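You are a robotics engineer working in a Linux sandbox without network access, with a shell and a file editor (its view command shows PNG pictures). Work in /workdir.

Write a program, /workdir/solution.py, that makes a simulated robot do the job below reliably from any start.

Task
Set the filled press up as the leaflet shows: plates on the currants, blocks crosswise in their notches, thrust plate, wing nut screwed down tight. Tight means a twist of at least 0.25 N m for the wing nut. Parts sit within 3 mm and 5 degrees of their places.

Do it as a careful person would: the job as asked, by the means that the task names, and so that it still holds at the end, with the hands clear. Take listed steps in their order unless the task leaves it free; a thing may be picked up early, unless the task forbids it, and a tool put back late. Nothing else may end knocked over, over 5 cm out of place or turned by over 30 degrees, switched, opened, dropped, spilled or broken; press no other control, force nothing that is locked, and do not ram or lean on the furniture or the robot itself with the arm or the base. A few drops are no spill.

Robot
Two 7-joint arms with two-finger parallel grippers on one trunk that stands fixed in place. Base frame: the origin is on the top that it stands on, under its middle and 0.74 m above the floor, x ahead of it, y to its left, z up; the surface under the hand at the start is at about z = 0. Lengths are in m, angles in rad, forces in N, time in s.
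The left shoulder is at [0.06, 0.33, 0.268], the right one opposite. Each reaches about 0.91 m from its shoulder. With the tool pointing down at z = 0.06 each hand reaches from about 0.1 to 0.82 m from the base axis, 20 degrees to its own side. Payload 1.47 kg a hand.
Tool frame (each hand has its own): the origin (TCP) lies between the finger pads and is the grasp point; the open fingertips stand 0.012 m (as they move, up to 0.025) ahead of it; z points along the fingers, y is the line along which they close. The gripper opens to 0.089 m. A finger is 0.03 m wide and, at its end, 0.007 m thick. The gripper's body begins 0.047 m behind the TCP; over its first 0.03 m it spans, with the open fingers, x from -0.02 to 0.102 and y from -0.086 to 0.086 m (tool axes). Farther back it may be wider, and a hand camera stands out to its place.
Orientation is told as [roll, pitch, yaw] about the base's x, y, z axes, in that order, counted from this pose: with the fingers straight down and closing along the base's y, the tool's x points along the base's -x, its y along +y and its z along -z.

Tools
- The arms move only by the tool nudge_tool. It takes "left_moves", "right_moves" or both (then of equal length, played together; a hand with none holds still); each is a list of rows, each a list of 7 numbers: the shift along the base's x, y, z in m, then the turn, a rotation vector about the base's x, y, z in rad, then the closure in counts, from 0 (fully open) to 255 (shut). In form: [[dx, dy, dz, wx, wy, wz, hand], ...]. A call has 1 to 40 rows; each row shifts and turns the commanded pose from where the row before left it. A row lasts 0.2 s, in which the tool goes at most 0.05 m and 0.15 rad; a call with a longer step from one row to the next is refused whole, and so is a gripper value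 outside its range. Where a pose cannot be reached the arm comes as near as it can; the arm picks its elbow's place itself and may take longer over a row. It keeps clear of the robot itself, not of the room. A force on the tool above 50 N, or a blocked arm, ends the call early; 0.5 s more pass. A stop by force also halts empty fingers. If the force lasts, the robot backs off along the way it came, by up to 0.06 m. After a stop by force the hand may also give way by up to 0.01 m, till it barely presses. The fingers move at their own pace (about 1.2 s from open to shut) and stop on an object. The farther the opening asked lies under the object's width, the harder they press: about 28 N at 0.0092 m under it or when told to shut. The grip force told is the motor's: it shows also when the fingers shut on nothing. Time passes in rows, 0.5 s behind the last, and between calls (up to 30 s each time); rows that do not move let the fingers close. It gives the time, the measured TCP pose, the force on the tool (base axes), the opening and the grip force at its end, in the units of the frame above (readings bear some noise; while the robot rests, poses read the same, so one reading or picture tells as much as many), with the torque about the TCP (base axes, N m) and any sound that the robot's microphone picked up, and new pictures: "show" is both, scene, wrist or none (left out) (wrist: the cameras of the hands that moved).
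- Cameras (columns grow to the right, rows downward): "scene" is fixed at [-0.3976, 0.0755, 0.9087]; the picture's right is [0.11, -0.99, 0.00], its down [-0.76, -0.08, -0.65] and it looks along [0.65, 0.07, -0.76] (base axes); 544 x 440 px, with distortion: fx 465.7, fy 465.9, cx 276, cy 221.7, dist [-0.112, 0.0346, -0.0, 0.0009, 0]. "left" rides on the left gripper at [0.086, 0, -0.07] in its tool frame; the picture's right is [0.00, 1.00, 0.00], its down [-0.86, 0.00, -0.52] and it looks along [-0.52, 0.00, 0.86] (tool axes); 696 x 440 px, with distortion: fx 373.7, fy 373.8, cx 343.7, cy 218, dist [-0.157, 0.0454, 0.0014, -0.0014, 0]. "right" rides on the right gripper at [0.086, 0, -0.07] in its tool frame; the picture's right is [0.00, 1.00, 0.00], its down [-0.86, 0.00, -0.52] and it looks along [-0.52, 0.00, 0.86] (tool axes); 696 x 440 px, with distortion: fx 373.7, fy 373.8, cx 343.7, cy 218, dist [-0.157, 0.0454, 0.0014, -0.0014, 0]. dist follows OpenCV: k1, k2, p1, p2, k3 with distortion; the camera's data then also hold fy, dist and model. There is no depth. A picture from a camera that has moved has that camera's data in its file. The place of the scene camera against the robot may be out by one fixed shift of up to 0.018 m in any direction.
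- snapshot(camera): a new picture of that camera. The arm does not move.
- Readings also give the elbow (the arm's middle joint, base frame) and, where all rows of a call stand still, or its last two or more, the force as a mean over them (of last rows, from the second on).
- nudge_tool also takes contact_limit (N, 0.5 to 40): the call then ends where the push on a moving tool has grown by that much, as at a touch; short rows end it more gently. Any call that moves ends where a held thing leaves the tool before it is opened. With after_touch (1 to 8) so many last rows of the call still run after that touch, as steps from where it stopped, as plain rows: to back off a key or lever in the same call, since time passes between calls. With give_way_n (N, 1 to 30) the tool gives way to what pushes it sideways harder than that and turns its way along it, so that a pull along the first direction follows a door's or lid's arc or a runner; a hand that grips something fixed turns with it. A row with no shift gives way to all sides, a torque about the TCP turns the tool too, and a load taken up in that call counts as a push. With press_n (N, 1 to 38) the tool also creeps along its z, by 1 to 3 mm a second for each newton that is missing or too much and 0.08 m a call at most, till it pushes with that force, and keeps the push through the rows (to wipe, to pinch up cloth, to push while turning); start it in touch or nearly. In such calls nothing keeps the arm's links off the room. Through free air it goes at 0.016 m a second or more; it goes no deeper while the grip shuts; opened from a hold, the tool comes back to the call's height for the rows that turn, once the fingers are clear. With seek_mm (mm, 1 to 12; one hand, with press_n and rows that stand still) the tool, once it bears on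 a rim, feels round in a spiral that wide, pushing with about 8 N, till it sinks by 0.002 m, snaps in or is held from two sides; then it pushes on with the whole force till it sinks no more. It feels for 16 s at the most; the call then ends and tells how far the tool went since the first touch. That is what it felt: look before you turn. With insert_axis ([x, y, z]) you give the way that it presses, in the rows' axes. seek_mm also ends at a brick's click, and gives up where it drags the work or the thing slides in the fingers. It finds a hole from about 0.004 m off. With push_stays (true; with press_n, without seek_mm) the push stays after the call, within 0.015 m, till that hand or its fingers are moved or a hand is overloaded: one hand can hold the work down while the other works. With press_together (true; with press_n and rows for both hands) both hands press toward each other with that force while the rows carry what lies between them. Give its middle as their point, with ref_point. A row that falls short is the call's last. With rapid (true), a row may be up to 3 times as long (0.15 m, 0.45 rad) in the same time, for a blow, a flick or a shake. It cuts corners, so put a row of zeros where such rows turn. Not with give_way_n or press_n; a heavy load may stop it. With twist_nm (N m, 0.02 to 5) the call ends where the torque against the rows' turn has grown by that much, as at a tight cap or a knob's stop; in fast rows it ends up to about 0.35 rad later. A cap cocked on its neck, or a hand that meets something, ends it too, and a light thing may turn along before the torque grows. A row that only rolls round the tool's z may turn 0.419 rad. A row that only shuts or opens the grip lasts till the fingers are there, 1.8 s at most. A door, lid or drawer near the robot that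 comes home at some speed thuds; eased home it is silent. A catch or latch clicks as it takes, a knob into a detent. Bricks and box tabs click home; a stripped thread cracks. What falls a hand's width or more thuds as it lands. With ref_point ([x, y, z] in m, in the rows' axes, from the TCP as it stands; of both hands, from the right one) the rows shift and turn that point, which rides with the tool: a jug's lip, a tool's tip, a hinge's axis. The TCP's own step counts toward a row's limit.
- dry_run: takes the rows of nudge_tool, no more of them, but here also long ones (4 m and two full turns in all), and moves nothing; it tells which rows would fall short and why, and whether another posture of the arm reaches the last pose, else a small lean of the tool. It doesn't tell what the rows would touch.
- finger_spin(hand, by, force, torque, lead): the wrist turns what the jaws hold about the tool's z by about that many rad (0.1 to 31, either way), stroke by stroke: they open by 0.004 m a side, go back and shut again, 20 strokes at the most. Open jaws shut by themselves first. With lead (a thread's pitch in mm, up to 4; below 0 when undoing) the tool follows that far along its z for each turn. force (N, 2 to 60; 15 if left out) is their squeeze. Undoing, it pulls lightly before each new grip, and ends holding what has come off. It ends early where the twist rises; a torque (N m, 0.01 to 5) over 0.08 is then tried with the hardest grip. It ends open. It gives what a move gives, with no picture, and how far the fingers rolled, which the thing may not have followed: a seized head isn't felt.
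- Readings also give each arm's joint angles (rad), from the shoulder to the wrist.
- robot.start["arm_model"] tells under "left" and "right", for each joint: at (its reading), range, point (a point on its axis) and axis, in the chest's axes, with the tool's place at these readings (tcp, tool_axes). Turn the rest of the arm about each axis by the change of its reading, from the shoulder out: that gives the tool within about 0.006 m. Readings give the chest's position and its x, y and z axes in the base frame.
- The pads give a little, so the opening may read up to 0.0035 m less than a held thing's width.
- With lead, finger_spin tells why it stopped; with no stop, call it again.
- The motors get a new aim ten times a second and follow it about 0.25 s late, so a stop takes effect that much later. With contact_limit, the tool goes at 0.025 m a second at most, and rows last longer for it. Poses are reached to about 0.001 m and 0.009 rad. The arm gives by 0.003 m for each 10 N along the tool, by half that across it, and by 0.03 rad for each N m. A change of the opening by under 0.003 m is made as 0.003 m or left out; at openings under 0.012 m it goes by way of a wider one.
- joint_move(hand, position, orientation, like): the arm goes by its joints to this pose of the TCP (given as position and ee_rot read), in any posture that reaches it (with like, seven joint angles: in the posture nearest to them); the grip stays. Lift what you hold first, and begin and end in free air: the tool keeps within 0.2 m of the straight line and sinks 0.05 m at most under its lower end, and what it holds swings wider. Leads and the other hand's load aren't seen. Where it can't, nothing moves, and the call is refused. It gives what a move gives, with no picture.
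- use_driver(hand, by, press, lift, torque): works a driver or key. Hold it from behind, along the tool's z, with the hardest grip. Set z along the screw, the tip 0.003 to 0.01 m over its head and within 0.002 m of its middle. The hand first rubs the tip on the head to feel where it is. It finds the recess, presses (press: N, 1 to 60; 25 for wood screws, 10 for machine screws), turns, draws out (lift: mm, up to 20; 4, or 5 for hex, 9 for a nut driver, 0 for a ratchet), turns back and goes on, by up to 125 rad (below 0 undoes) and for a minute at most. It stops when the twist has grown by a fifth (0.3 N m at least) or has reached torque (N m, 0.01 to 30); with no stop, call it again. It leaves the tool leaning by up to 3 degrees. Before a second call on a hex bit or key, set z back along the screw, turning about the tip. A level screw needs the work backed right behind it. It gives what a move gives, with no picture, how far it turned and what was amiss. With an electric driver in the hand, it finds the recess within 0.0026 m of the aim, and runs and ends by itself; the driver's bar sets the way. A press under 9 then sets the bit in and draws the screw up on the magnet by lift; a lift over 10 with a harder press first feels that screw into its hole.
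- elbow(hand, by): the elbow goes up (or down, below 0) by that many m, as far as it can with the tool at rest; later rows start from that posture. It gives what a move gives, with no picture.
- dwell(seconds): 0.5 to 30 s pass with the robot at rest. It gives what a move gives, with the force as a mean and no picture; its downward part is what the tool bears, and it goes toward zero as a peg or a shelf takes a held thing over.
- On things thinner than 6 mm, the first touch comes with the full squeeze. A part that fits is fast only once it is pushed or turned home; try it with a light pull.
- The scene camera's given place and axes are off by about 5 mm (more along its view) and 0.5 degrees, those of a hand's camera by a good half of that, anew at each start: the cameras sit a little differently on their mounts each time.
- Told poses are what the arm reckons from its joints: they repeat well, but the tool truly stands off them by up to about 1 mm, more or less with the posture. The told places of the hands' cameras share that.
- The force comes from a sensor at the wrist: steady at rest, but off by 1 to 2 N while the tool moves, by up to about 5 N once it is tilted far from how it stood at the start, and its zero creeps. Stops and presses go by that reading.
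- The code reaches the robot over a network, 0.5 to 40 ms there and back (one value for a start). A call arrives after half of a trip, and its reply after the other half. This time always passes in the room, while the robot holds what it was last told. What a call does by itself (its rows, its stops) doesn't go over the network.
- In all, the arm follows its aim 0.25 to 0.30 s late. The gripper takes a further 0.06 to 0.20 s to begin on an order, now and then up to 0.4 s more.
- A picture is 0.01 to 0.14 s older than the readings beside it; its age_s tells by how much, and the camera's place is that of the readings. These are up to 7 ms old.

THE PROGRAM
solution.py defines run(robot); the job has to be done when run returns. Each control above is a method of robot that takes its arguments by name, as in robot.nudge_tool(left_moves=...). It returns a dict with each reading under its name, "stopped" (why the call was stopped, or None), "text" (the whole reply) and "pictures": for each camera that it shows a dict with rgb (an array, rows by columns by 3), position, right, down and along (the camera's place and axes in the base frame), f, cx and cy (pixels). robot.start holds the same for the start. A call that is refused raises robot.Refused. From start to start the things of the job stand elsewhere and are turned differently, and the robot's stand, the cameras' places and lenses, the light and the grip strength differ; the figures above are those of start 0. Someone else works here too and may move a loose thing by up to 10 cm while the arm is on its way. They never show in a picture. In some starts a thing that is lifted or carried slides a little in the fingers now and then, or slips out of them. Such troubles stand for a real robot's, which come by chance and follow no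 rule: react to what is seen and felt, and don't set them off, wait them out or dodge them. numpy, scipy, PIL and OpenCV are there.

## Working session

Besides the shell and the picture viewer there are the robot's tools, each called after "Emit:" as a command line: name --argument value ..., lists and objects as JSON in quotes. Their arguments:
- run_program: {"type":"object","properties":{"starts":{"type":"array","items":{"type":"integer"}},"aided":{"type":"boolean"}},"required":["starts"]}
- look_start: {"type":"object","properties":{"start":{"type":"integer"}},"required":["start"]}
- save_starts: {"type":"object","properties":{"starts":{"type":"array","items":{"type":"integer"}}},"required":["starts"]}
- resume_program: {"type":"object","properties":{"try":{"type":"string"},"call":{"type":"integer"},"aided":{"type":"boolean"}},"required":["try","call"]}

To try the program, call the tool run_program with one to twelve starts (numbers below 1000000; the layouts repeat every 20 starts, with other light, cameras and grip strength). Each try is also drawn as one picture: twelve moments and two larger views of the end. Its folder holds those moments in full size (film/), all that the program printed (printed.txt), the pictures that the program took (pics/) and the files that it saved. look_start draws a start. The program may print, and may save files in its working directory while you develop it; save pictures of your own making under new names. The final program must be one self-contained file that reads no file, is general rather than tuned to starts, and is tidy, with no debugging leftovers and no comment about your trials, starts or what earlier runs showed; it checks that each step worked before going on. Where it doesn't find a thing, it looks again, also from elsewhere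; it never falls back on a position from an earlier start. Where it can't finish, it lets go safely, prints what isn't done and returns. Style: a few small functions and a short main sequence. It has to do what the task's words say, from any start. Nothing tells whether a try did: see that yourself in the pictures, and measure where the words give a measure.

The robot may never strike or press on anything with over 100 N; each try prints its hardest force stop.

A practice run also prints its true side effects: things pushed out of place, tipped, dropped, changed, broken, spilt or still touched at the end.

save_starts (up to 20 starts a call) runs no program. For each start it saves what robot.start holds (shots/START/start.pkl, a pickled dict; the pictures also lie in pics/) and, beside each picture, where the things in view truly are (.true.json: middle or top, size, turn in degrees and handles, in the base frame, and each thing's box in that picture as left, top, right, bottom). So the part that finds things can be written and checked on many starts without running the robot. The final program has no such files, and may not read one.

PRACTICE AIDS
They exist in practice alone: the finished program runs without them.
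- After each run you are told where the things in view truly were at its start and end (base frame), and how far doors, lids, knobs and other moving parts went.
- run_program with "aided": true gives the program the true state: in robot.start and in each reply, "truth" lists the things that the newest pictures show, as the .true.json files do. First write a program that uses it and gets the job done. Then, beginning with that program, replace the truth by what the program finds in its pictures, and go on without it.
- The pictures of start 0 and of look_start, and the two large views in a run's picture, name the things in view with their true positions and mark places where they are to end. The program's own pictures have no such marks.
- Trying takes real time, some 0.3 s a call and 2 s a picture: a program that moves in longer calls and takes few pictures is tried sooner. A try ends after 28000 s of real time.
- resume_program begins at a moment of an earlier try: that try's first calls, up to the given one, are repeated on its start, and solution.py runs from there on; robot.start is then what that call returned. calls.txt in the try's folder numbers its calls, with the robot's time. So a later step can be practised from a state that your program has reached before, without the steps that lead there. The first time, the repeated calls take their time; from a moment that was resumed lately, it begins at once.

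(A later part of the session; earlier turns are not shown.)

```bash
cd /workdir; cat src/e_motion.py; cat src/f_bench.py
```

```text
LEVERS = np.array([0.7, 0.7, 0.4, 0.55, 0.3, 0.3, 0.12])      # how far each joint moves the arm, m per rad
Option = collections.namedtuple('Option', 'cost label posture')


class Arm:
    """One arm: its readings, its camera, and moves that keep clear of everything the bench knows."""

    def __init__(self, bench, hand):
        self.bench, self.hand, self.linkage = bench, hand, Linkage(bench.state, hand)
        self.lens = inv(self.tool()) @ camera_of(bench.state['pictures'][hand])
        self.closure, self.parked = 0, False
        self.held, self.held_width = None, 0.0      # held is a Part in the tool frame

    def reading(self, name):
        return np.array(self.bench.state[f'{self.hand}_{name}'])

    def tool(self):
        return pose(*self.reading('position'), *self.reading('ee_rot')[::-1]) @ DOWN

    def other(self):
        return next(arm for arm in self.bench.arms if arm is not self)

    def balls(self):
        middles, radii = self.linkage.balls(self.reading('joint angles')[None], hand_balls(self.reading('grip_width')))
        return np.c_[middles[0], radii]

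    def view(self):
        """The newest picture of this hand's camera."""
        blind = placed(self.tool(), finger_solids(self.reading('grip_width')))
        return View(self.bench.state['pictures'][self.hand], self.tool() @ self.lens, blind,
                    np.vstack([self.balls()[:12], self.other().balls()[:len(ARM_BALLS)]]))

    def look(self):
        self.rows([np.zeros(6)], show='wrist')
        return self.view()

    def gaps(self, postures, solids, opening, alone=False):
        """For each posture, the gap from each moving ball to each solid and to each other ball."""
        on_tool = hand_balls(opening)
        if self.held:
            on_tool = np.vstack([on_tool, np.pad(self.held.points(), ((0, 0), (0, 1)), constant_values=0.002)])
        middles, radii = self.linkage.balls(postures, on_tool)
        own = norm(middles[:, :, None] - middles[:, None, :9], axis=-1) - radii[:9]
        own[:, :len(ARM_BALLS) - 5] = 1
        others = self.other().balls()[:5 if alone else None]
        gaps = [own, norm(middles[:, :, None] - others[:, :3], axis=-1) - others[:, 3]]
        gaps += [distance(middles, [faces])[..., None] for faces in solids]
        return (np.concatenate(gaps, axis=2) - radii[:, None])[:, 5:]

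    def options(self, ways, solids, opening=None, alone=False):
        """Those of the ways, pairs of a label and a list of tool poses, that the arm can go; the roomiest first.

        Each option has the posture at the way's first pose. With alone, the other arm is taken to make room.
        """
        if not ways:
            return []
        paths, now = np.array([path for _, path in ways]), self.reading('joint angles')
        index = np.repeat(np.arange(len(paths)), 3)
        postures = np.vstack([self.linkage.guesses(path[0]) for path in paths])
        first, cost = postures, abs(postures[:, 2] - now[2]) if self.held else 0.3 * abs(postures[:, 2])
        for stage in range(paths.shape[1]):
            postures, good = self.linkage.solve(paths[index, stage], postures)
            first = postures if stage == 0 else first
            index, postures, first, cost = index[good], postures[good], first[good], cost[good]
            if not len(index):
                return []
            gaps = self.gaps(postures, solids, opening or self.reading('grip_width'), alone)
            links, hand = gaps[:, :len(ARM_BALLS) - 5].min((1, 2)), gaps[:, len(ARM_BALLS) - 5:].min((1, 2))
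            cost = cost + 8 * np.maximum(0.04 - links, 0) + 15 * np.maximum(0.008 - hand, 0)
            cost = cost + np.maximum(abs(postures[:, 6]) - 2.5, 0) + np.maximum(0.5 - postures[:, 3], 0)
            good = (links > 0.008) & (hand > (0.012 if stage == 0 else -0.001))
            index, postures, first, cost = index[good], postures[good], first[good], cost[good]
            if not len(index):
                return []
        cost = cost + 0.1 * abs(first - now) @ LEVERS
        return [Option(cost[best], ways[index[best]][0], first[best]) for best in np.argsort(cost)]

    def route(self, goal):
        """Postures that lead to the goal with room all the way, by way of raised ones where need be."""
        ends = np.array([self.reading('joint angles'), goal])
        nodes, raised = list(ends), [[], []]
        for end, tool in enumerate(self.linkage.tools(ends)):
            out = (tool[:3, 3] - self.linkage.shoulder) * [1, 1, 0]
            lifts = [shifted(tool, out * pull * (0.4 / norm(out) - 1) + [0, 0, max(rise, level - tool[2, 3])])
                     for rise, level, pull in ((0.06, 0, 0), (0.06, 0, 0.4), (0, 0.25, 0), (0, 0.25, 0.5), (0, 0.35, 0),
                                               (0, 0.35, 0.5), (0, 0.35, 1), (0, 0.48, 1))]
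            for posture, good in zip(*self.linkage.solve(lifts, [ends[end]] * len(lifts))):
                if good:
                    raised[end].append((len(nodes),))
                    nodes.append(posture)
        gaps = functools.partial(self.gaps, solids=self.bench.obstacles(), opening=self.reading('grip_width'))
        needed = np.minimum(0.035, gaps(ends).min(0) - 0.004)

        def length(*way):
            return sum(abs(nodes[a] - nodes[b]) @ LEVERS + 0.05 for a, b in zip(way, way[1:]))

        @functools.lru_cache(None)
        def clear(a, b):
            return (gaps(np.linspace(nodes[a], nodes[b], int(length(a, b) / 0.02) + 2)) > needed).all()

        ups, downs = ([()] + side + [a + b for a in side[:2] for b in side[2:]] for side in raised)
        for way in sorted(((0, *up, *down[::-1], 1) for up in ups for down in downs), key=lambda way: length(*way)):
            if all(clear(a, b) for a, b in zip(way, way[1:])):
                return [nodes[node] for node in way]
        return []

    def swing(self, posture):
        x, y, z, yaw, pitch, roll = numbers(self.linkage.tools(posture[None])[0] @ DOWN).tolist()
        return self.bench.call('joint_move', hand=self.hand, position=[x, y, z], orientation=[roll, pitch, yaw],
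                               like=posture.tolist())

    def follow(self, route):
        """Goes along a route, gently if it carries something; tells whether it was stopped."""
        def cut(size):
            return [posture for a, b in zip(route, route[1:]) for posture in np.linspace(a, b, int(size(abs(b - a))) + 2)[1:]]

        self.parked = False
        if not self.held:
            return any(map(self.swing, cut(lambda turns: turns[:5].max() / 1.1)))
        if abs(route[-1] - route[0])[[2, 4]].max() > 0.3:
            return any(map(self.swing, cut(lambda turns: turns @ LEVERS / 0.2)))
        tools = [self.tool(), *self.linkage.tools(np.array(cut(lambda turns: max(turns @ LEVERS / 0.04, turns.sum() / 0.13))))]
        return self.rows([step_between(a, b) for a, b in zip(tools, tools[1:])])

    def travel(self, options):
        """Goes to the first of the options that a route leads to, and gives its label."""
        for option in options[:12]:
            route = self.route(option.posture)
            with contextlib.suppress(self.bench.robot.Refused):
                if route and self.follow(route):
                    raise Trouble(f'the {self.hand} arm was stopped on its way')
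                if route:
                    return option.label
        raise Trouble(f'the {self.hand} arm finds no clear way')

    def rows(self, steps, **how):
        """Runs rows of shift and turn; tells whether they were stopped."""
        rows = [[*map(float, step), self.closure] for step in steps]
        return any(self.bench.call('nudge_tool', **{self.hand + '_moves': rows[first:first + 40]}, **how)
                   for first in range(0, len(rows), 40))

    def move(self, step, pace=0.02, **how):
        """A straight move by at most pace a row; tells whether it was stopped."""
        step = np.pad(step, (0, 6 - len(step)))
        count = int(max(norm(step[:3]) / pace, norm(step[3:]) / 0.12)) + 1
        return self.rows([step / count] * count, **how)

    def glide(self, goal, pace=0.02, **how):
        return self.move(step_between(self.tool(), goal), pace, **how)

    def back_off(self, way, pace=0.02):
        self.glide(self.tool() @ pose(z=-way), pace)

    def fingers(self, opening):
        self.closure = int(round(255 * max(0, 1 - opening / 0.089)))
        self.rows([np.zeros(6)])

    def park(self):
        """Folds the arm up, turned as far from the middle as there is room for."""
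        side = np.sign(self.linkage.shoulder[1])
        ways = [(0.1 * turn + out, [pose(*self.linkage.shoulder[:2], 0.5, side * (0.9 - 0.3 * turn)) @ pose(out) @ HALF_TURN @ DOWN])
                for turn in range(6) for out in (0.26, 0.34)]
        if not self.parked:
            self.travel(sorted(self.options(ways, self.bench.obstacles()), key=lambda option: option.cost + option.label))
        self.parked = True


# ---------------------------------------------------------------- the bench

class Bench:
    """The robot and all that it has seen: the fixed things, the loose parts and the stack on the press."""

    def __init__(self, robot):
        self.robot, self.state = robot, robot.start
        self.arms = [Arm(self, 'left'), Arm(self, 'right')]
        self.main, self.press = self.arms[0], None
        self.room, self.loose, self.stack, self.on_table = list(MAST), [], [], []

    def call(self, control, **arguments):
        """Works a control, and tells whether it was stopped. Raises Trouble if a held part has been lost."""
        self.state = getattr(self.robot, control)(**arguments)
        for arm in self.arms:
            if arm.held and arm.reading('grip_width') < arm.held_width - 0.005:
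                lost, arm.held = arm.held, None
                self.loose.append(Part(lost.kind, pose(*(arm.tool() @ lost.place)[:2, 3]), sure=False))
                print('SLIP', lost.kind.name, N, mm(arm.tool() @ lost.place))  # DEBUG
                raise Trouble(f'the {lost.kind.name} slipped out of the fingers')
        return bool(self.state['stopped'])

    def standing(self):
        """Everything but the table and the loose parts."""
        press = [] if self.press is None else placed(self.press, PRESS)
        return self.room + press + [faces for part in self.stack for faces in part.solids()]

    def obstacles(self, but=None):
        rim = [] if self.press is None else placed(self.press, [cylinder(0.086, 0, RIM)])
        return [TABLE] + rim + self.standing() + [faces for part in self.loose if part is not but for faces in part.solids()]

    def notice(self, view):
        """Brings the list of loose parts up to date with a picture."""
        solids, (eye, along) = self.standing(), view.camera[:3, [3, 2]].T
        plain = [part for part in self.loose if part.sure and norm(part.place[:3, 3] - eye) < 0.5
                 and view.shows(part.points() + [0, 0, 0.002], solids).mean() > 0.9]
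        found = []
        for part in plain:
            flat = part.place[2, 2] > 0.999 and abs(part.place[2, 3]) < 0.001
            part.place, share = fit([view], part.kind, part.place, ON_TABLE if flat else ANYHOW, solids)
            found += [(1, share, part)] * (share > 0.5)
        middle, span = eye + along * eye[2] / max(-along[2], 0.6), min(0.5, 1.3 * eye[2])
        found += [seen for kind in KINDS for seen in spot([view], kind, kind.rests[0], middle, span, solids)]
        self.loose = [part for part in self.loose if part not in plain]
        self.add(found, 1.25)

    def add(self, found, least):
        """Lists the best of what was spotted, each where no other part is."""
        for match, share, part in sorted(found, key=lambda seen: -seen[0] - seen[1]):
            if match + share > least and not any(part.overlaps(other) for other in self.loose + self.stack):
                self.loose.append(part)
                self.on_table.append(part.place[:2, 3])


def find_furniture(bench):
    """Finds the press, the leaflet and the wall behind it; turns the hands to look round until it has."""
    scene = bench.state['pictures']['scene']
    views = [View(scene, camera_of(scene), balls=np.vstack([arm.balls() for arm in bench.arms]))]
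    views += [arm.view() for arm in bench.arms]
    spins = [-1.3 * np.sign(arm.reading('joint angles')[6]) * np.eye(7)[6] for arm in bench.arms]
    for turn in range(4):
        for arm, spin in zip(bench.arms, spins):
            arm.swing(arm.reading('joint angles') + spin)
            views.append(arm.look())
        if turn:
            sure, press = search(views, PRESS_PATTERN, (0.4, 0), 0.55, 0.005, [0], MAST)[0]
            plain, leaflet = search(views, LEAFLET_PATTERN, (0.5, 0), 0.75, 0.008, all_round(90), MAST + placed(press, PRESS))[0]
            print('furniture', sure, plain)  # DEBUG
            if sure > 0.4 and plain > 0.95:
                break
    if sure < 0.4:
        raise Trouble('the press is not to be seen')
    bench.press = press
    bench.room += placed(leaflet, [LEAFLET])
    yaws = numbers(leaflet)[3] + np.radians(np.arange(-25, 26))
    sure, wall = search(views[1:], WALL_PATTERN, leaflet[:2, 3], 0.8, 0.006, yaws, bench.standing())[0]
    print('wall', sure, mm(inv(wall) @ press))  # DEBUG
    bench.room += placed(wall, [WALL] if sure > 0.3 else [])
    bench.main = min(bench.arms, key=lambda arm: norm(arm.linkage.shoulder - press[:3, 3]) - 0.1 * (arm.hand == 'left'))
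    bench.on_table += [press[:2, 3], leaflet[:2, 3]] + [arm.linkage.shoulder[:2] for arm in bench.arms]
    return views[1:]


def fit_staves(views, press, spread, solids=()):
    """The share of the staves' edges that fit, the press's pose, and the error of the camera's mount."""
    solids = list(solids) + placed(press, [SPINDLE])
    shown = [STAVES[view.shows(carry(press, STAVES[:, 0]), solids), :2] for view in views]

    def projected(values):
        place, mount = press @ pose(*values[:4]), pose(*values[4:])
        return [view.project(carry(place, pairs), view.camera @ mount) for view, pairs in zip(views, shown)]

    if not all(map(len, shown)):
        return 0.0, press, pose()
    values, share = align(projected, [view.channel('wood edge') for view in views], spread, (10, 7, 5, 3, 2, 2))
    return share, press @ pose(*values[:4]), pose(*values[4:])


def measure_press(bench):
    """Looks at the press from all sides, for its exact pose and for how the main hand's camera truly sits."""
    arm, views = bench.main, []
    bearing = np.arctan2(*(bench.press[:2, 3] - arm.linkage.shoulder[:2])[::-1])
    for turn, height in zip(np.linspace(-2.6, 2.6, 6), (0.4, 0.29) * 3):
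        ways = [(None, [pose(*bench.press[:2, 3], height, bearing + turn) @ HALF_TURN @ DOWN])]
        arm.travel(arm.options(ways, bench.obstacles()))
        views.append(arm.look())
    centre = search(views, PRESS_PATTERN, bench.press[:2, 3], 0.13, 0.002, [0])[0][1]
    spout = search(views, SPOUT_PATTERN, centre[:2, 3], 0.15, 0.002, all_round(120), placed(centre, PRESS[:3]))[0][1]
    share, press, mount = max((fit_staves(views, centre @ pose(yaw=numbers(spout)[3] + more), [0.005, 0.005, 1e-6, 0.05] + [0.005] * 6)
                               for more in (-0.07, 0, 0.07)), key=lambda found: found[0])
    print('press', '%.2f' % share, mm(press), 'mount', mm(mount))  # DEBUG
    if share < 0.5:
        raise Trouble('the staves of the basket cannot be made out')
    bench.press, arm.lens = press, arm.lens @ mount
    for view in views:
        view.camera = view.camera @ mount
    return views


def survey(bench):
    views = find_furniture(bench)
    bench.main.other().park()
    for view in views + measure_press(bench):
        bench.notice(view)
    print('survey', sorted(part.kind.name[-5:] for part in bench.loose))  # DEBUG
    dump(bench, 'survey')  # DEBUG


def look_at(bench, arm, point, bearings):
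    """A close picture of a point from one of these sides; none if the arm can't get there."""
    ways = [(3 * (height + back), [pose(*point[:2], height, bearing) @ pose(back) @ HALF_TURN @ DOWN])
            for bearing in bearings for height, back in ((0.18, 0.04), (0.28, 0.02), (0.18, 0.16), (0.3, 0.1), (0.25, 0.25))]
    options = sorted(arm.options(ways, bench.obstacles()), key=lambda option: option.cost + option.label)
    if not any(arm.route(option.posture) for option in options[:6]):
        return []
    arm.travel(options)
    return [arm.look()]


def look_from_sides(bench, point, count):
    """Pictures of a point from several sides, by the main hand if it gets there."""
    for arm in (bench.main, bench.main.other()):
        arm.other().park()
        views = [view for side in all_round(count) for view in look_at(bench, arm, point, side + all_round(4, count))]
        if views:
            return views
    return []


def examine(bench, doubtful):
    """Finds out what lies where a part may be, whichever way up."""
    middle = doubtful.place[:3, 3]
    views = look_from_sides(bench, middle, 3)
    bench.loose.remove(doubtful)
    dump(bench, 'examine', views)  # DEBUG
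    if views:
        found = [(match + 0.04 * (rest is kind.rests[0]), share, part)
                 for kind in KINDS for rest in kind.rests[:None if kind is doubtful.kind else 1]
                 for match, share, part in spot(views, kind, rest, middle, 0.22, bench.standing(), 5)]
        print('  examined', [(p.kind.name[-5:], '%.2f %.2f' % (m, s), mm(p.place)) for m, s, p in found if p.kind is doubtful.kind and norm(p.place[:3, 3] - middle) < 0.15])  # DEBUG
        bench.loose = [part for part in bench.loose if not any(part.overlaps(other) for match, share, other in found if share > 0.6)]
        bench.add([(0.7 + 0.3 * match, share, part) for match, share, part in found], 1.35)


def look_around(bench, kind):
    """Searches the table, from the press outward, until a part of this kind is listed."""
    for radius in (0.25, 0.45):
        for bearing in all_round(8):
            point = (bench.press @ pose(yaw=bearing) @ pose(radius))[:3, 3]
            if distance(point + [0, 0, 0.4], bench.room) < 0.05:
                continue
            for view in look_from_sides(bench, point, 1):
                bench.notice(view)
                for match, share, part in spot([view], kind, kind.rests[0], point, 0.25, bench.obstacles()[1:], 1):
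                    if not any(other.kind is kind for other in bench.loose):
                        examine_later = Part(kind, part.place, sure=False)
                        bench.loose.append(examine_later)
                        examine(bench, examine_later)
            if any(part.kind is kind for part in bench.loose):
                return
    raise Trouble(f'a {kind.name} is nowhere to be seen')
```

```bash
cd /workdir; cat src/g_task.py; for f in build debug fake load resume mont; do echo "--- $f"; cat dev/$f.py; done; ls runs shots
```

```text
# ---------------------------------------------------------------- taking parts

SPARE = 0.02        # how much wider than a part the fingers are when they go over it


def approach(place, hold):
    """The tool's way to a grip: where it sees the whole part from, where it slows down, and the grip itself."""
    grip = place @ hold
    return [grip @ pose(inv(hold)[0, 3], 0, -0.09), grip @ pose(z=-0.035), grip]


def grasp(bench, arm, part, holds):
    """Takes the part with one of the holds (tool poses in its frame) and lifts it."""
    kind, opening = part.kind, part.kind.width + SPARE
    arm.fingers(opening)
    options = arm.options([approach(part.place, hold) for hold in holds], bench.obstacles(part), opening)
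    hold = holds[arm.travel(options)]
    bench.notice(arm.look())
    dump(bench, 'hover')  # DEBUG
    near = [other for other in bench.loose if other.kind is kind and norm((other.place - part.place)[:3, 3]) < 0.025]
    if not near:
        bench.loose = [other for other in bench.loose if other is not part]
        raise Trouble(f'the {kind.name} is no longer where it was')
    place = min((near[0].place @ turn for turn in kind.turns), key=lambda place: norm(step_between(place, part.place)))
    if len(kind.turns) > 2:
        place = shifted(part.place, (place - part.place)[:3, 3])
    print('  seen', mm(place), 'was off by', mm(inv(part.place) @ place))  # DEBUG
    hover, low, grip = approach(place, hold)
    if norm(step_between(place, part.place)[3:]) > 0.25 or not arm.options([[hover, low, grip]], bench.obstacles(near[0]), opening):
        raise Trouble(f'the {kind.name} lies otherwise than it seemed')
    arm.glide(low)
    blocked = arm.glide(grip, 0.005, contact_limit=5)
    place, share = fit([arm.look()], kind, place, ON_TABLE)
    off = step_between(place @ hold, arm.tool())
    print('  at grip', blocked, '%.2f' % share, off[:3] * 1000)  # DEBUG
    dump(bench, 'grip')  # DEBUG
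    if blocked or share < 0.45 or norm(off[:3]) > 0.005:
        arm.glide(hover)
        raise Trouble(f'the {kind.name} is not between the fingers')
    arm.fingers(0)
    bench.loose.remove(near[0])
    arm.held = Part(kind, inv(arm.tool()) @ place)
    print('  width', arm.reading('grip_width'), arm.reading('grasp_force'), mm(DOWN @ arm.held.place))  # DEBUG
    arm.glide(low, 0.01)
    measure_held(arm)


def measure_held(arm):
    """Sees how the part sits in the fingers now."""
    view = arm.look()
    tool = view.told @ inv(arm.lens)
    place, share = fit([view], arm.held.kind, tool @ arm.held.place, IN_HAND)
    arm.held.place = inv(tool) @ place
    print('  held', mm(DOWN @ arm.held.place), 'share %.2f' % share, 'F', arm.reading('wrist_force'))  # DEBUG
    dump(arm.bench, 'held')  # DEBUG
    return view


def release(arm):
    kind, arm.held = arm.held.kind, None
    arm.fingers(kind.width + 0.012)
    arm.glide(arm.tool() @ pose(z=-0.03), 0.01)
    arm.glide(arm.tool() @ pose(z=-0.07))


# ---------------------------------------------------------------- building the stack

def holds_of(kind):
    return [turn @ hold for turn in kind.turns for hold in kind.holds]


def carry_to(bench, slots):
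    """Brings the held part over one of the slots, above the spindle; gives that slot."""
    arm = bench.main
    slots = [slot @ turn for slot in slots for turn in arm.held.kind.turns]
    tools = [slot @ inv(arm.held.place) for slot in slots]
    paths = [[shifted(tool, [0, 0, SPINDLE_TOP + 0.025 - slot[2, 3]]), tool] for slot, tool in zip(slots, tools)]
    return slots[arm.travel(arm.options(paths, bench.room, arm.held.kind.width, arm.held))]


def set_down(bench, slots, above, aside=0.0):
    arm = bench.main
    slot = carry_to(bench, slots)
    measure_held(arm)
    goal = lambda y, z: slot @ pose(0, y, z) @ inv(arm.held.place)
    arm.glide(goal(aside, above), 0.01)
    view = measure_held(arm)
    share, press, _ = fit_staves([view], bench.press, 1e-6)
    print('  staves %.2f' % share, mm(inv(bench.press) @ press))  # DEBUG
    arm.glide(goal(0, above), 0.004, contact_limit=4)
    touched = arm.glide(goal(0, -0.008), 0.001, contact_limit=3)
    print('  down', touched, mm(inv(slot) @ arm.tool() @ arm.held.place), arm.reading('wrist_force'), arm.reading('torque'))  # DEBUG
    measure_held(arm)
    part = Part(arm.held.kind, arm.tool() @ arm.held.place)
    release(arm)
    part.place, share = fit([arm.look()], part.kind, part.place, ANYHOW, placed(bench.press, [SPINDLE]))
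    print('  lies', mm(inv(slot) @ part.place), 'share %.2f' % share, mm(part.place))  # DEBUG
    bench.stack.append(part)
    dump(bench, 'placed')  # DEBUG
    return slot


def take(bench, kind):
    arm = bench.main
    for attempt in range(4):
        choices = [(options[0][0], part) for part in bench.loose if part.kind is kind for options in [
            arm.options([approach(part.place, hold) for hold in holds_of(kind)], bench.obstacles(part), kind.width + SPARE)] if options]
        try:
            return grasp(bench, arm, min(choices, key=lambda choice: choice[0])[1], holds_of(kind))
        except Trouble as trouble:
            print(trouble)
            if 'slipped' in str(trouble): raise
    raise Trouble('gave up')


def build(bench):
    level = 0.124
    for turn in (0, np.pi):
        print('PLATE', N)
        take(bench, PLATE)
        set_down(bench, [bench.press @ pose(z=level, yaw=turn) @ pose(y=NOTCH)], 0.02, 0.012)
    level = np.mean([part.place[2, 3] for part in bench.stack]) + PLATE.height - LAP
    for layer in (1, 2, 3):
        for turn in (0, np.pi):
            print('BLOCK', N)
            take(bench, BLOCK)
            set_down(bench, [bench.press @ pose(z=level, yaw=turn + layer * np.pi / 2) @ pose(y=NOTCH)], 0.018)
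        level += BLOCK.height - LAP
    print('THRUST', N)
    take(bench, THRUST)
    level += LAP
    set_down(bench, [bench.press @ pose(z=level)], SPINDLE_TOP + 0.008 - level)
    print('NUT', N)
    take(bench, NUT)
    dump(bench, 'nut')


def run(robot):
    bench = Bench(robot)
    views = find_furniture(bench)
    bench.main.other().park()
    for view in views + measure_press(bench):
        bench.notice(view)
    print(sorted(part.kind.name[-5:] for part in bench.loose))  # DEBUG
    dump(bench, 'survey')  # DEBUG
    try:
        build(bench)
    except Trouble as trouble:
        print('TROUBLE', trouble, N, mm(bench.main.tool() @ DOWN))
        bench.main.look()
        dump(bench, 'trouble')
--- build
"""build.py [--final] [extra.py]: joins src/ into solution.py"""
import glob,sys,re
final='--final' in sys.argv
text=''.join(open(f).read() for f in sorted(glob.glob('/workdir/src/*.py')))
if final: text=''.join(l for l in text.splitlines(True) if not l.rstrip().endswith('# DEBUG'))
else:
    text+='\n\n'+open('/workdir/dev/debug.py').read()
    for f in sys.argv[1:]: text+='\n\n'+open(f).read()
compile(text,'solution.py','exec'); open('/workdir/solution.py','w').write(text); print(len(text.splitlines()),'lines')
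--- debug
import pickle
np.set_printoptions(precision=4,suppress=True,linewidth=200)
_call=Bench.call; N=[0]
def _c(self,control,**a):
    try: _call(self,control,**a)
    except self.robot.Refused as e: print('   REFUSED',control,str(e)[:200]); N[0]+=1; raise
    N[0]+=1
    if self.state['stopped'] and 'changed by as much' not in str(self.state['stopped']): print('   call',N[0],control,'stopped:',self.state['stopped'])
    if 'heard' in self.state['text'] or 'sound' in self.state['text']: print('   call',N[0],[l for l in self.state['text'].split('\n') if 'heard' in l or 'sound' in l])
Bench.call=_c
def mm(T): n=numbers(T); return '[%.1f %.1f %.1f | %.2f %.2f %.2f]'%(*(n[:3]*1000),*np.degrees(n[3:]))
def dump(bench,name=None):
    d=dict(press=bench.press,room=bench.room,on_table=bench.on_table,loose=[(KINDS.index(p.kind),p.place) for p in bench.loose],stack=[(KINDS.index(p.kind),p.place) for p in bench.stack],
      arms=[(a.closure,a.held and (KINDS.index(a.held.kind),a.held.place),a.mount,a.lens,vars(a.linkage)) for a in bench.arms],state=bench.state,n=N[0])
    pickle.dump(d,open(f'{N[0]:03d}_{name}.pkl','wb'))
def undump(d,robot=None):
    b=Bench.__new__(Bench); b.robot=robot; b.state=robot.start if robot else d['state']; b.press,b.room,b.on_table=d['press'],d['room'],d['on_table']
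    b.loose=[Part(KINDS[k],p) for k,p in d['loose']]; b.stack=[Part(KINDS[k],p) for k,p in d['stack']]; b.arms=[]
    for h,(c,held,m,l,v) in zip(('left','right'),d['arms']):
        a=Arm.__new__(Arm); a.bench,a.hand,a.closure,a.mount,a.lens=b,h,c,m,l; a.held=held and Part(KINDS[held[0]],held[1]); a.linkage=Linkage.__new__(Linkage); vars(a.linkage).update(v); b.arms.append(a)
    b.main=b.arms[0]; N[0]=d['n']
    return b
--- fake
exec(open('/workdir/dev/load.py').read())
dump=lambda *a:None
class Fake:
    class Refused(Exception): pass
    def __init__(s,i): s.start=start(i); s.s=dict(s.start); s.n=0; s.L={h:Linkage(s.start,h) for h in ('left','right')}; s.width={}
    def joint_move(s,hand,position,orientation,like):
        s.s=dict(s.s); s.s[hand+'_position']=position; s.s[hand+'_ee_rot']=orientation; s.s[hand+'_joint angles']=like; s.n+=1; return s.s
    def nudge_tool(s,left_moves=None,right_moves=None,**k):
        h='left' if left_moves else 'right'; s.s=dict(s.s); T=pose(*s.s[h+'_position'],*s.s[h+'_ee_rot'][::-1])@DOWN
        for r in left_moves or right_moves:
            T[:3,3]+=r[:3]; T[:3,:3]=Rotation.from_rotvec(r[3:6]).as_matrix()@T[:3,:3]
        q,ok=s.L[h].solve([T],[s.s[h+'_joint angles']])
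        if not ok[0]: print('  !! nudge short',mm(T@DOWN))
        n=numbers(T@DOWN); s.s[h+'_position']=n[:3]; s.s[h+'_ee_rot']=n[3:][::-1]; s.s[h+'_joint angles']=q[0]; s.s[h+'_grip_width']=max(0.089*(1-r[6]/255),0.02); s.n+=1
        return s.s
import os
def world(i):
    f=f'/workdir/dev/world{i}.pkl'
    if not os.path.exists(f):
        V=startviews(start(i))
        P=search(V,PRESS_PATTERN,(0.4,0),0.55,0.005,[0],MAST)[0][1]
        L=search(V,LEAFLET_PATTERN,(0.5,0),0.75,0.008,all_round(90),MAST+placed(P,PRESS))[0][1]
        pickle.dump((P@pose(yaw=np.pi if i in (4,7,17,18) else np.radians(-135)),L),open(f,'wb'))
    P,L=pickle.load(open(f,'rb'))
    r=Fake(i); b=Bench(r); b.press=P; b.room+=placed(L,[LEAFLET])+placed(P@pose(0,0.43,0,np.pi),[WALL])
    K={k.name:k for k in KINDS}
    b.loose=[Part(K[t['name']],pose(*t['centre'][:2],0,np.radians(t['yaw']))@pose(0,-0.003*(t['name']=='pressing plate'))) for t in truth(i) if t['name'] in K]
    b.on_table=[P[:2,3],L[:2,3]]+[a.linkage.shoulder[:2] for a in b.arms]+[p.place[:2,3] for p in b.loose]
    for a in b.arms:
        q=a.reading('joint angles'); q[6]-=2.6*np.sign(q[6]); a.swing(q)
    return r,b
--- load
import glob,sys,pickle,json,time
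sys.path.insert(0,'/workdir/dev')
for _f in sorted(glob.glob('/workdir/src/*.py')): exec(compile(open(_f).read(),_f,'exec'))
from mont import mont,pic
np.set_printoptions(precision=4,suppress=True,linewidth=200)
def start(i): return pickle.load(open(f'/workdir/shots/{i}/start.pkl','rb'))
def truth(i):
    T={}
    for c in ('scene','left','right'):
        for t in json.load(open(f'/workdir/shots/{i}/pics/000_{c}.true.json'))['things']: T[(t['name'],tuple(np.round(t['centre'],2)))]=t
    return list(T.values())
def startviews(s):
    B={}
    for h in ('left','right'):
        c,r=Linkage(s,h).balls(np.array([s[h+'_joint angles']]),hand_balls(0.089)); B[h]=np.c_[c[0],r]
    V=[View(s['pictures']['scene'],balls=np.vstack(list(B.values())))]
    for h,o in (('left','right'),('right','left')):
        V.append(View(s['pictures'][h],blind=placed(pose(*s[h+'_position'],*s[h+'_ee_rot'][::-1])@DOWN,finger_solids(0.089)),balls=np.vstack([B[h][:12],B[o]])))
    return V
def shade(V):
    im=V.picture['rgb'][:,:,::-1].copy(); h,w=im.shape[:2]; p=V.picture
    uv=np.stack(np.meshgrid(np.arange(w),np.arange(h)),-1).reshape(-1,1,2).astype(float)
    n=cv2.undistortPoints(uv,np.array([[p['f'],0,p['cx']],[0,p['fy'],p['cy']],[0,0,1]]),p['dist']).reshape(-1,2)
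    m=~V.shows(carry(V.camera,np.c_[n,np.ones(len(n))]*0.3)).reshape(h,w)
    im[m,1]=np.minimum(255,im[m,1].astype(int)+50); return im
exec(open('/workdir/dev/debug.py').read())
def load(f): return undump(pickle.load(open(glob.glob(f'/workdir/runs/{f}*.pkl')[0],'rb')))
def over(view,items,crop=None,k=1.0,solids=()):
    im=view.picture['rgb'][:,:,::-1]; x0,y0,x1,y1=crop or (0,0,696,440); im=cv2.resize(im[y0:y1,x0:x1],None,fx=k,fy=k,interpolation=cv2.INTER_CUBIC)
    for (kind,place),c in zip(items,[(0,255,0),(255,0,0),(0,255,255),(255,255,0)]*5):
        P=carry(place,kind.edges[:,0]); P=P[view.shows(P,list(solids)+placed(place,kind.solids))]
        for q in view.project(P): cv2.circle(im,tuple(((q-[x0,y0]+0.5)*k-0.5).round().astype(int)),1,c,-1)
    return im
def picview(f,mount=np.eye(4),**k):
    p=json.load(open(f+'.json')); p={a:(np.array(b) if isinstance(b,list) else b) for a,b in p.items()}; p['rgb']=cv2.imread(f+'.png')[:,:,::-1].copy()
    return View(p,mount,**k)
--- resume
"""resume.py DUMPGLOB extra.py: builds solution.py with a dump embedded as BLOB (pictures dropped)"""
import sys,glob,pickle,subprocess
d=pickle.load(open(glob.glob(f'/workdir/runs/{sys.argv[1]}*.pkl')[0],'rb')); d['state']=None
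open('/tmp/blob.py','w').write('BLOB=%r\n'%pickle.dumps(d))
subprocess.run(['python3','/workdir/dev/build.py','/tmp/blob.py']+sys.argv[2:]); print('call',d['n'])
--- mont
import sys,pickle,cv2,numpy as np
def mont(ims,cols,scale=1.0,out='/tmp/a.png'):
    ims=list(ims)
    h=max(i.shape[0] for i in ims); w=max(i.shape[1] for i in ims)
    ims=[cv2.copyMakeBorder(i,0,h-i.shape[0],0,w-i.shape[1],cv2.BORDER_CONSTANT) for i in ims]
    while len(ims)%cols: ims.append(np.zeros_like(ims[0]))
    im=np.vstack([np.hstack(ims[i:i+cols]) for i in range(0,len(ims),cols)])
    if scale!=1: im=cv2.resize(im,None,fx=scale,fy=scale,interpolation=cv2.INTER_CUBIC if scale>1 else cv2.INTER_AREA)
    cv2.imwrite(out,im)
def pic(f):
    o=pickle.load(open(f,'rb'))
    return list(o['pictures'].values())[0] if 'pictures' in o else o
if __name__=='__main__':
    cols=int(sys.argv[1]); sc=float(sys.argv[2])
    mont([cv2.imread(f) if f.endswith('png') else pic(f)['rgb'][:,:,::-1] for f in sys.argv[3:]],cols,sc)
runs:
002_start11
003_start11
004_start11
005_start11
006_start11
007_start11
008_start11
009_start11
010_start11
011_start13
011_start2
011_start31
012_start13
012_start2
013_start2
014_start2
015_start2
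016_start2
017_start2

shots:
0
1
10
11
12
13
14
15
16
17
18
19
2
3
4
5
6
7
8
9
```

View /workdir/start0/pics/000_scene.png

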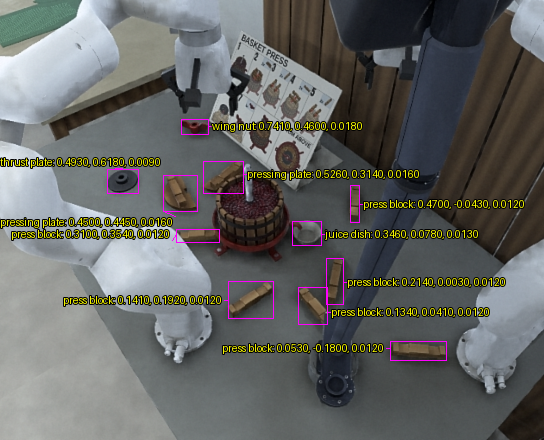

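```bash
cd /workdir; ls runs/017_start2 runs/017_start2/film; cat runs/017_start2/printed.txt | head -70; ls /tmp/*.py; tail -120 solution.py | cut -c1-200
```

```text
runs/017_start2:
333_met.pkl
350_done.pkl
calls.txt
film
film.png
pics
printed.txt
solution.py

runs/017_start2/film:
00_521s.png
01_550s.png
02_550s.png
03_579s.png
04_579s.png
05_611s.png
06_611s.png
07_647s.png
08_647s.png
09_683s.png
10_683s.png
11_709s.png
turn [267] [0.9 -0.3 244.3 | 175.25 -0.23 0.00] [-0.1  0.4  0.1] [ 0.01 -0.02  0.02] -2.014 0.0556  []
turn [285] [-0.1 0.2 245.0 | 176.06 -0.29 0.29] [-1.1  0.2  0.2] [0.01 0.   0.04] -2.018 0.0556  []
turn [303] [-0.1 -0.2 244.2 | 176.06 -0.11 0.52] [-1.1 -0.4  0.3] [ 0.01 -0.01  0.04] -2.049 0.0556  []
turn [321] [0.4 -0.4 244.6 | 175.83 -0.52 0.23] [-1.1 -0.4 -0.5] [0.   0.02 0.04] -2.063 0.0556  []
   call 333 nudge_tool stopped: stopped in row 13 (left hand): the torque grew by the amount asked; the commanded pose is now the measured one
turn [333] [-0.4 0.2 243.9 | -64.31 -0.40 0.40] [ 0.  -0.1  0.2] [ 0.02 -0.02 -0.01] -0.075 0.0556 stopped in row 13 (left hand): the torque grew by the amount []
more [334] [-0.4 0.1 243.8 | -66.77 -0.40 0.40] [0.2 0.  0. ] [0.   0.03 0.  ] -0.115 0.0556  []
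more [335] [-0.5 0.1 243.7 | -69.30 -0.40 0.40] [ 1.  -0.2  0. ] [-0.02  0.03  0.23] -0.159 0.0559  []
more [336] [-0.5 0.1 243.7 | -72.10 -0.40 0.40] [ 0.1 -0.1  0.1] [-0.01 -0.02  0.36] -0.206 0.0559  []
more [337] [-0.6 0.2 243.7 | -74.91 -0.29 0.40] [ 0.2 -0.1  0.1] [-0.03  0.    0.41] -0.251 0.0559  []
more [338] [-0.6 0.2 243.7 | -77.60 -0.40 0.40] [ 0.  -0.3  0.2] [-0.01  0.01  0.45] -0.297 0.0559  []
more [339] [-0.6 0.3 243.6 | -80.58 -0.40 0.40] [ 0.  -0.6  0.1] [-0.04 -0.02  0.51] -0.347 0.0564  []
more [340] [-0.6 0.3 243.6 | -82.99 -0.40 0.40] [-0.2 -0.5  0.2] [-0.01 -0.04  0.55] -0.387 0.0564  []
more [341] [-0.5 0.4 243.6 | -85.80 -0.29 0.40] [ 0.1 -0.5  0.2] [ 0.01 -0.02  0.63] -0.435 0.0564  []
more [342] [-0.4 0.5 243.6 | -88.66 -0.29 0.40] [ 0.1 -0.5  0.2] [-0.01 -0.01  0.63] -0.483 0.0564  []
more [343] [-0.5 0.6 243.6 | -91.41 -0.29 0.40] [ 0.2 -0.7  0.3] [-0.02  0.03  0.69] -0.527 0.0564  []
more [344] [-0.5 0.6 243.5 | -94.28 -0.34 0.52] [ 3.1 -2.4 -0.9] [0.01 0.03 0.8 ] -0.578 0.0567  []
more [345] [-0.4 0.6 243.5 | -96.85 -0.29 0.52] [ 3.3 -2.6 -1.1] [0.01 0.09 0.85] -0.62 0.0567  []
more [346] [-0.3 0.6 243.5 | -99.66 -0.29 0.52] [ 3.1 -2.4 -0.9] [0.02 0.05 0.95] -0.667 0.0567  []
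more [347] [-0.3 0.6 243.5 | -102.18 -0.29 0.52] [ 2.9 -2.5 -1. ] [0.03 0.01 1.03] -0.707 0.0567  []
back [348] [-0.3 0.3 244.3 | -81.38 -0.40 0.52] [0.  0.2 0. ] [-0.03 -0.01  0.  ] -0.361 0.0556  []
/tmp/ba.py
/tmp/blob.py
/tmp/k.py
/tmp/r.py
/tmp/t.py
/tmp/t1.py
/tmp/t2.py
/tmp/t3.py
/tmp/x.py
    slot = carry_to(bench, slots)
    measure_held(arm)
    goal = lambda y, z: slot @ pose(0, y, z) @ inv(arm.held.place)
    arm.glide(goal(aside, above), 0.01)
    view = measure_held(arm)
    share, press, _ = fit_staves([view], bench.press, 1e-6)
    print('  staves %.2f' % share, mm(inv(bench.press) @ press))  # DEBUG
    arm.glide(goal(0, above), 0.004, contact_limit=4)
    touched = arm.glide(goal(0, -0.008), 0.001, contact_limit=3)
    print('  down', touched, mm(inv(slot) @ arm.tool() @ arm.held.place), arm.reading('wrist_force'), arm.reading('torque'))  # DEBUG
    measure_held(arm)
    part = Part(arm.held.kind, arm.tool() @ arm.held.place)
    release(arm)
    part.place, share = fit([arm.look()], part.kind, part.place, ANYHOW, placed(bench.press, [SPINDLE]))
    print('  lies', mm(inv(slot) @ part.place), 'share %.2f' % share, mm(part.place))  # DEBUG
    bench.stack.append(part)
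    dump(bench, 'placed')  # DEBUG
    return slot


def take(bench, kind):
    arm = bench.main
    for attempt in range(4):
        choices = [(options[0][0], part) for part in bench.loose if part.kind is kind for options in [
            arm.options([approach(part.place, hold) for hold in holds_of(kind)], bench.obstacles(part), kind.width + SPARE)] if options]
        try:
            return grasp(bench, arm, min(choices, key=lambda choice: choice[0])[1], holds_of(kind))
        except Trouble as trouble:
            print(trouble)
            if 'slipped' in str(trouble): raise
    raise Trouble('gave up')


def build(bench):
    level = 0.124
    for turn in (0, np.pi):
        print('PLATE', N)
        take(bench, PLATE)
        set_down(bench, [bench.press @ pose(z=level, yaw=turn) @ pose(y=NOTCH)], 0.02, 0.012)
    level = np.mean([part.place[2, 3] for part in bench.stack]) + PLATE.height - LAP
    for layer in (1, 2, 3):
        for turn in (0, np.pi):
            print('BLOCK', N)
            take(bench, BLOCK)
            set_down(bench, [bench.press @ pose(z=level, yaw=turn + layer * np.pi / 2) @ pose(y=NOTCH)], 0.018)
        level += BLOCK.height - LAP
    print('THRUST', N)
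    take(bench, THRUST)
    level += LAP
    set_down(bench, [bench.press @ pose(z=level)], SPINDLE_TOP + 0.008 - level)
    print('NUT', N)
    take(bench, NUT)
    dump(bench, 'nut')


def run(robot):
    bench = Bench(robot)
    views = find_furniture(bench)
    bench.main.other().park()
    for view in views + measure_press(bench):
        bench.notice(view)
    print(sorted(part.kind.name[-5:] for part in bench.loose))  # DEBUG
    dump(bench, 'survey')  # DEBUG
    try:
        build(bench)
    except Trouble as trouble:
        print('TROUBLE', trouble, N, mm(bench.main.tool() @ DOWN))
        bench.main.look()
        dump(bench, 'trouble')


import pickle
np.set_printoptions(precision=4,suppress=True,linewidth=200)
_call=Bench.call; N=[0]
def _c(self,control,**a):
    try: _call(self,control,**a)
    except self.robot.Refused as e: print('   REFUSED',control,str(e)[:200]); N[0]+=1; raise
    N[0]+=1
    if self.state['stopped'] and 'changed by as much' not in str(self.state['stopped']): print('   call',N[0],control,'stopped:',self.state['stopped'])
    if 'heard' in self.state['text'] or 'sound' in self.state['text']: print('   call',N[0],[l for l in self.state['text'].split('\n') if 'heard' in l or 'sound' in l])
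Bench.call=_c
def mm(T): n=numbers(T); return '[%.1f %.1f %.1f | %.2f %.2f %.2f]'%(*(n[:3]*1000),*np.degrees(n[3:]))
def dump(bench,name=None):
    d=dict(press=bench.press,room=bench.room,on_table=bench.on_table,loose=[(KINDS.index(p.kind),p.place) for p in bench.loose],stack=[(KINDS.index(p.kind),p.place) for p in bench.stack],
      arms=[(a.closure,a.held and (KINDS.index(a.held.kind),a.held.place),a.mount,a.lens,vars(a.linkage)) for a in bench.arms],state=bench.state,n=N[0])
    pickle.dump(d,open(f'{N[0]:03d}_{name}.pkl','wb'))
def undump(d,robot=None):
    b=Bench.__new__(Bench); b.robot=robot; b.state=robot.start if robot else d['state']; b.press,b.room,b.on_table=d['press'],d['room'],d['on_table']
    b.loose=[Part(KINDS[k],p) for k,p in d['loose']]; b.stack=[Part(KINDS[k],p) for k,p in d['stack']]; b.arms=[]
    for h,(c,held,m,l,v) in zip(('left','right'),d['arms']):
        a=Arm.__new__(Arm); a.bench,a.hand,a.closure,a.mount,a.lens=b,h,c,m,l; a.held=held and Part(KINDS[held[0]],held[1]); a.linkage=Linkage.__new__(Linkage); vars(a.linkage).update(v); b.arms.appen
    b.main=b.arms[0]; N[0]=d['n']
    return b


BLOB=b'\x80\x04\x95\x9d#\x00\x00\x00\x00\x00\x00}\x94(\x8c\x05press\x94\x8c\x16numpy._core.multiarray\x94\x8c\x0c_reconstruct\x94\x93\x94\x8c\x05numpy\x94\x8c\x07ndarray\x94\x93\x94K\x00\x85\x94C\x01b


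D=pickle.loads(BLOB)
def run(robot):
    bench=undump(D,robot); arm=bench.main
    arm.held=None
    rep=lambda w:print(w,N,mm(inv(bench.press)@arm.tool()@DOWN),arm.reading('wrist_force'),arm.reading('torque'),arm.reading('joint angles')[6],arm.reading('grip_width'),(bench.state['stopped'] or '')
    arm.fingers(0.056)
    yaw=numbers(inv(bench.press)@arm.tool()@DOWN)[3]+np.pi
    grip=bench.press@pose(z=0.245,yaw=yaw)@DOWN
    for stroke in range(16):
        arm.glide(shifted(arm.tool(),[0,0,0.05]))
        arm.rows([[0,0,0,0,0,np.pi/8]]*8)
        arm.glide(shifted(grip,[0,0,0.05]))
        if arm.glide(grip,0.005,contact_limit=5): rep('blocked'); return
        s=arm.rows([[0,0,0,0,0,-(np.pi+0.6)/26]]*26,twist_nm=0.25); rep('turn') if stroke%3==0 or s else 0
        if s: break
        arm.rows([[0,0,0,0,0,0.3]]*2)
    dump(bench,'met')
    for k in range(14):
        s=arm.rows([[0,0,0,0,0,-0.025]]*2+[np.zeros(6)]*2); rep('more')
        if abs(arm.reading('torque')[2])>1.0: break
    arm.rows([[0,0,0,0,0,0.1]]*4); rep('back')
    arm.glide(shifted(arm.tool(),[0,0,0.08])); arm.look(); dump(bench,'done')
```

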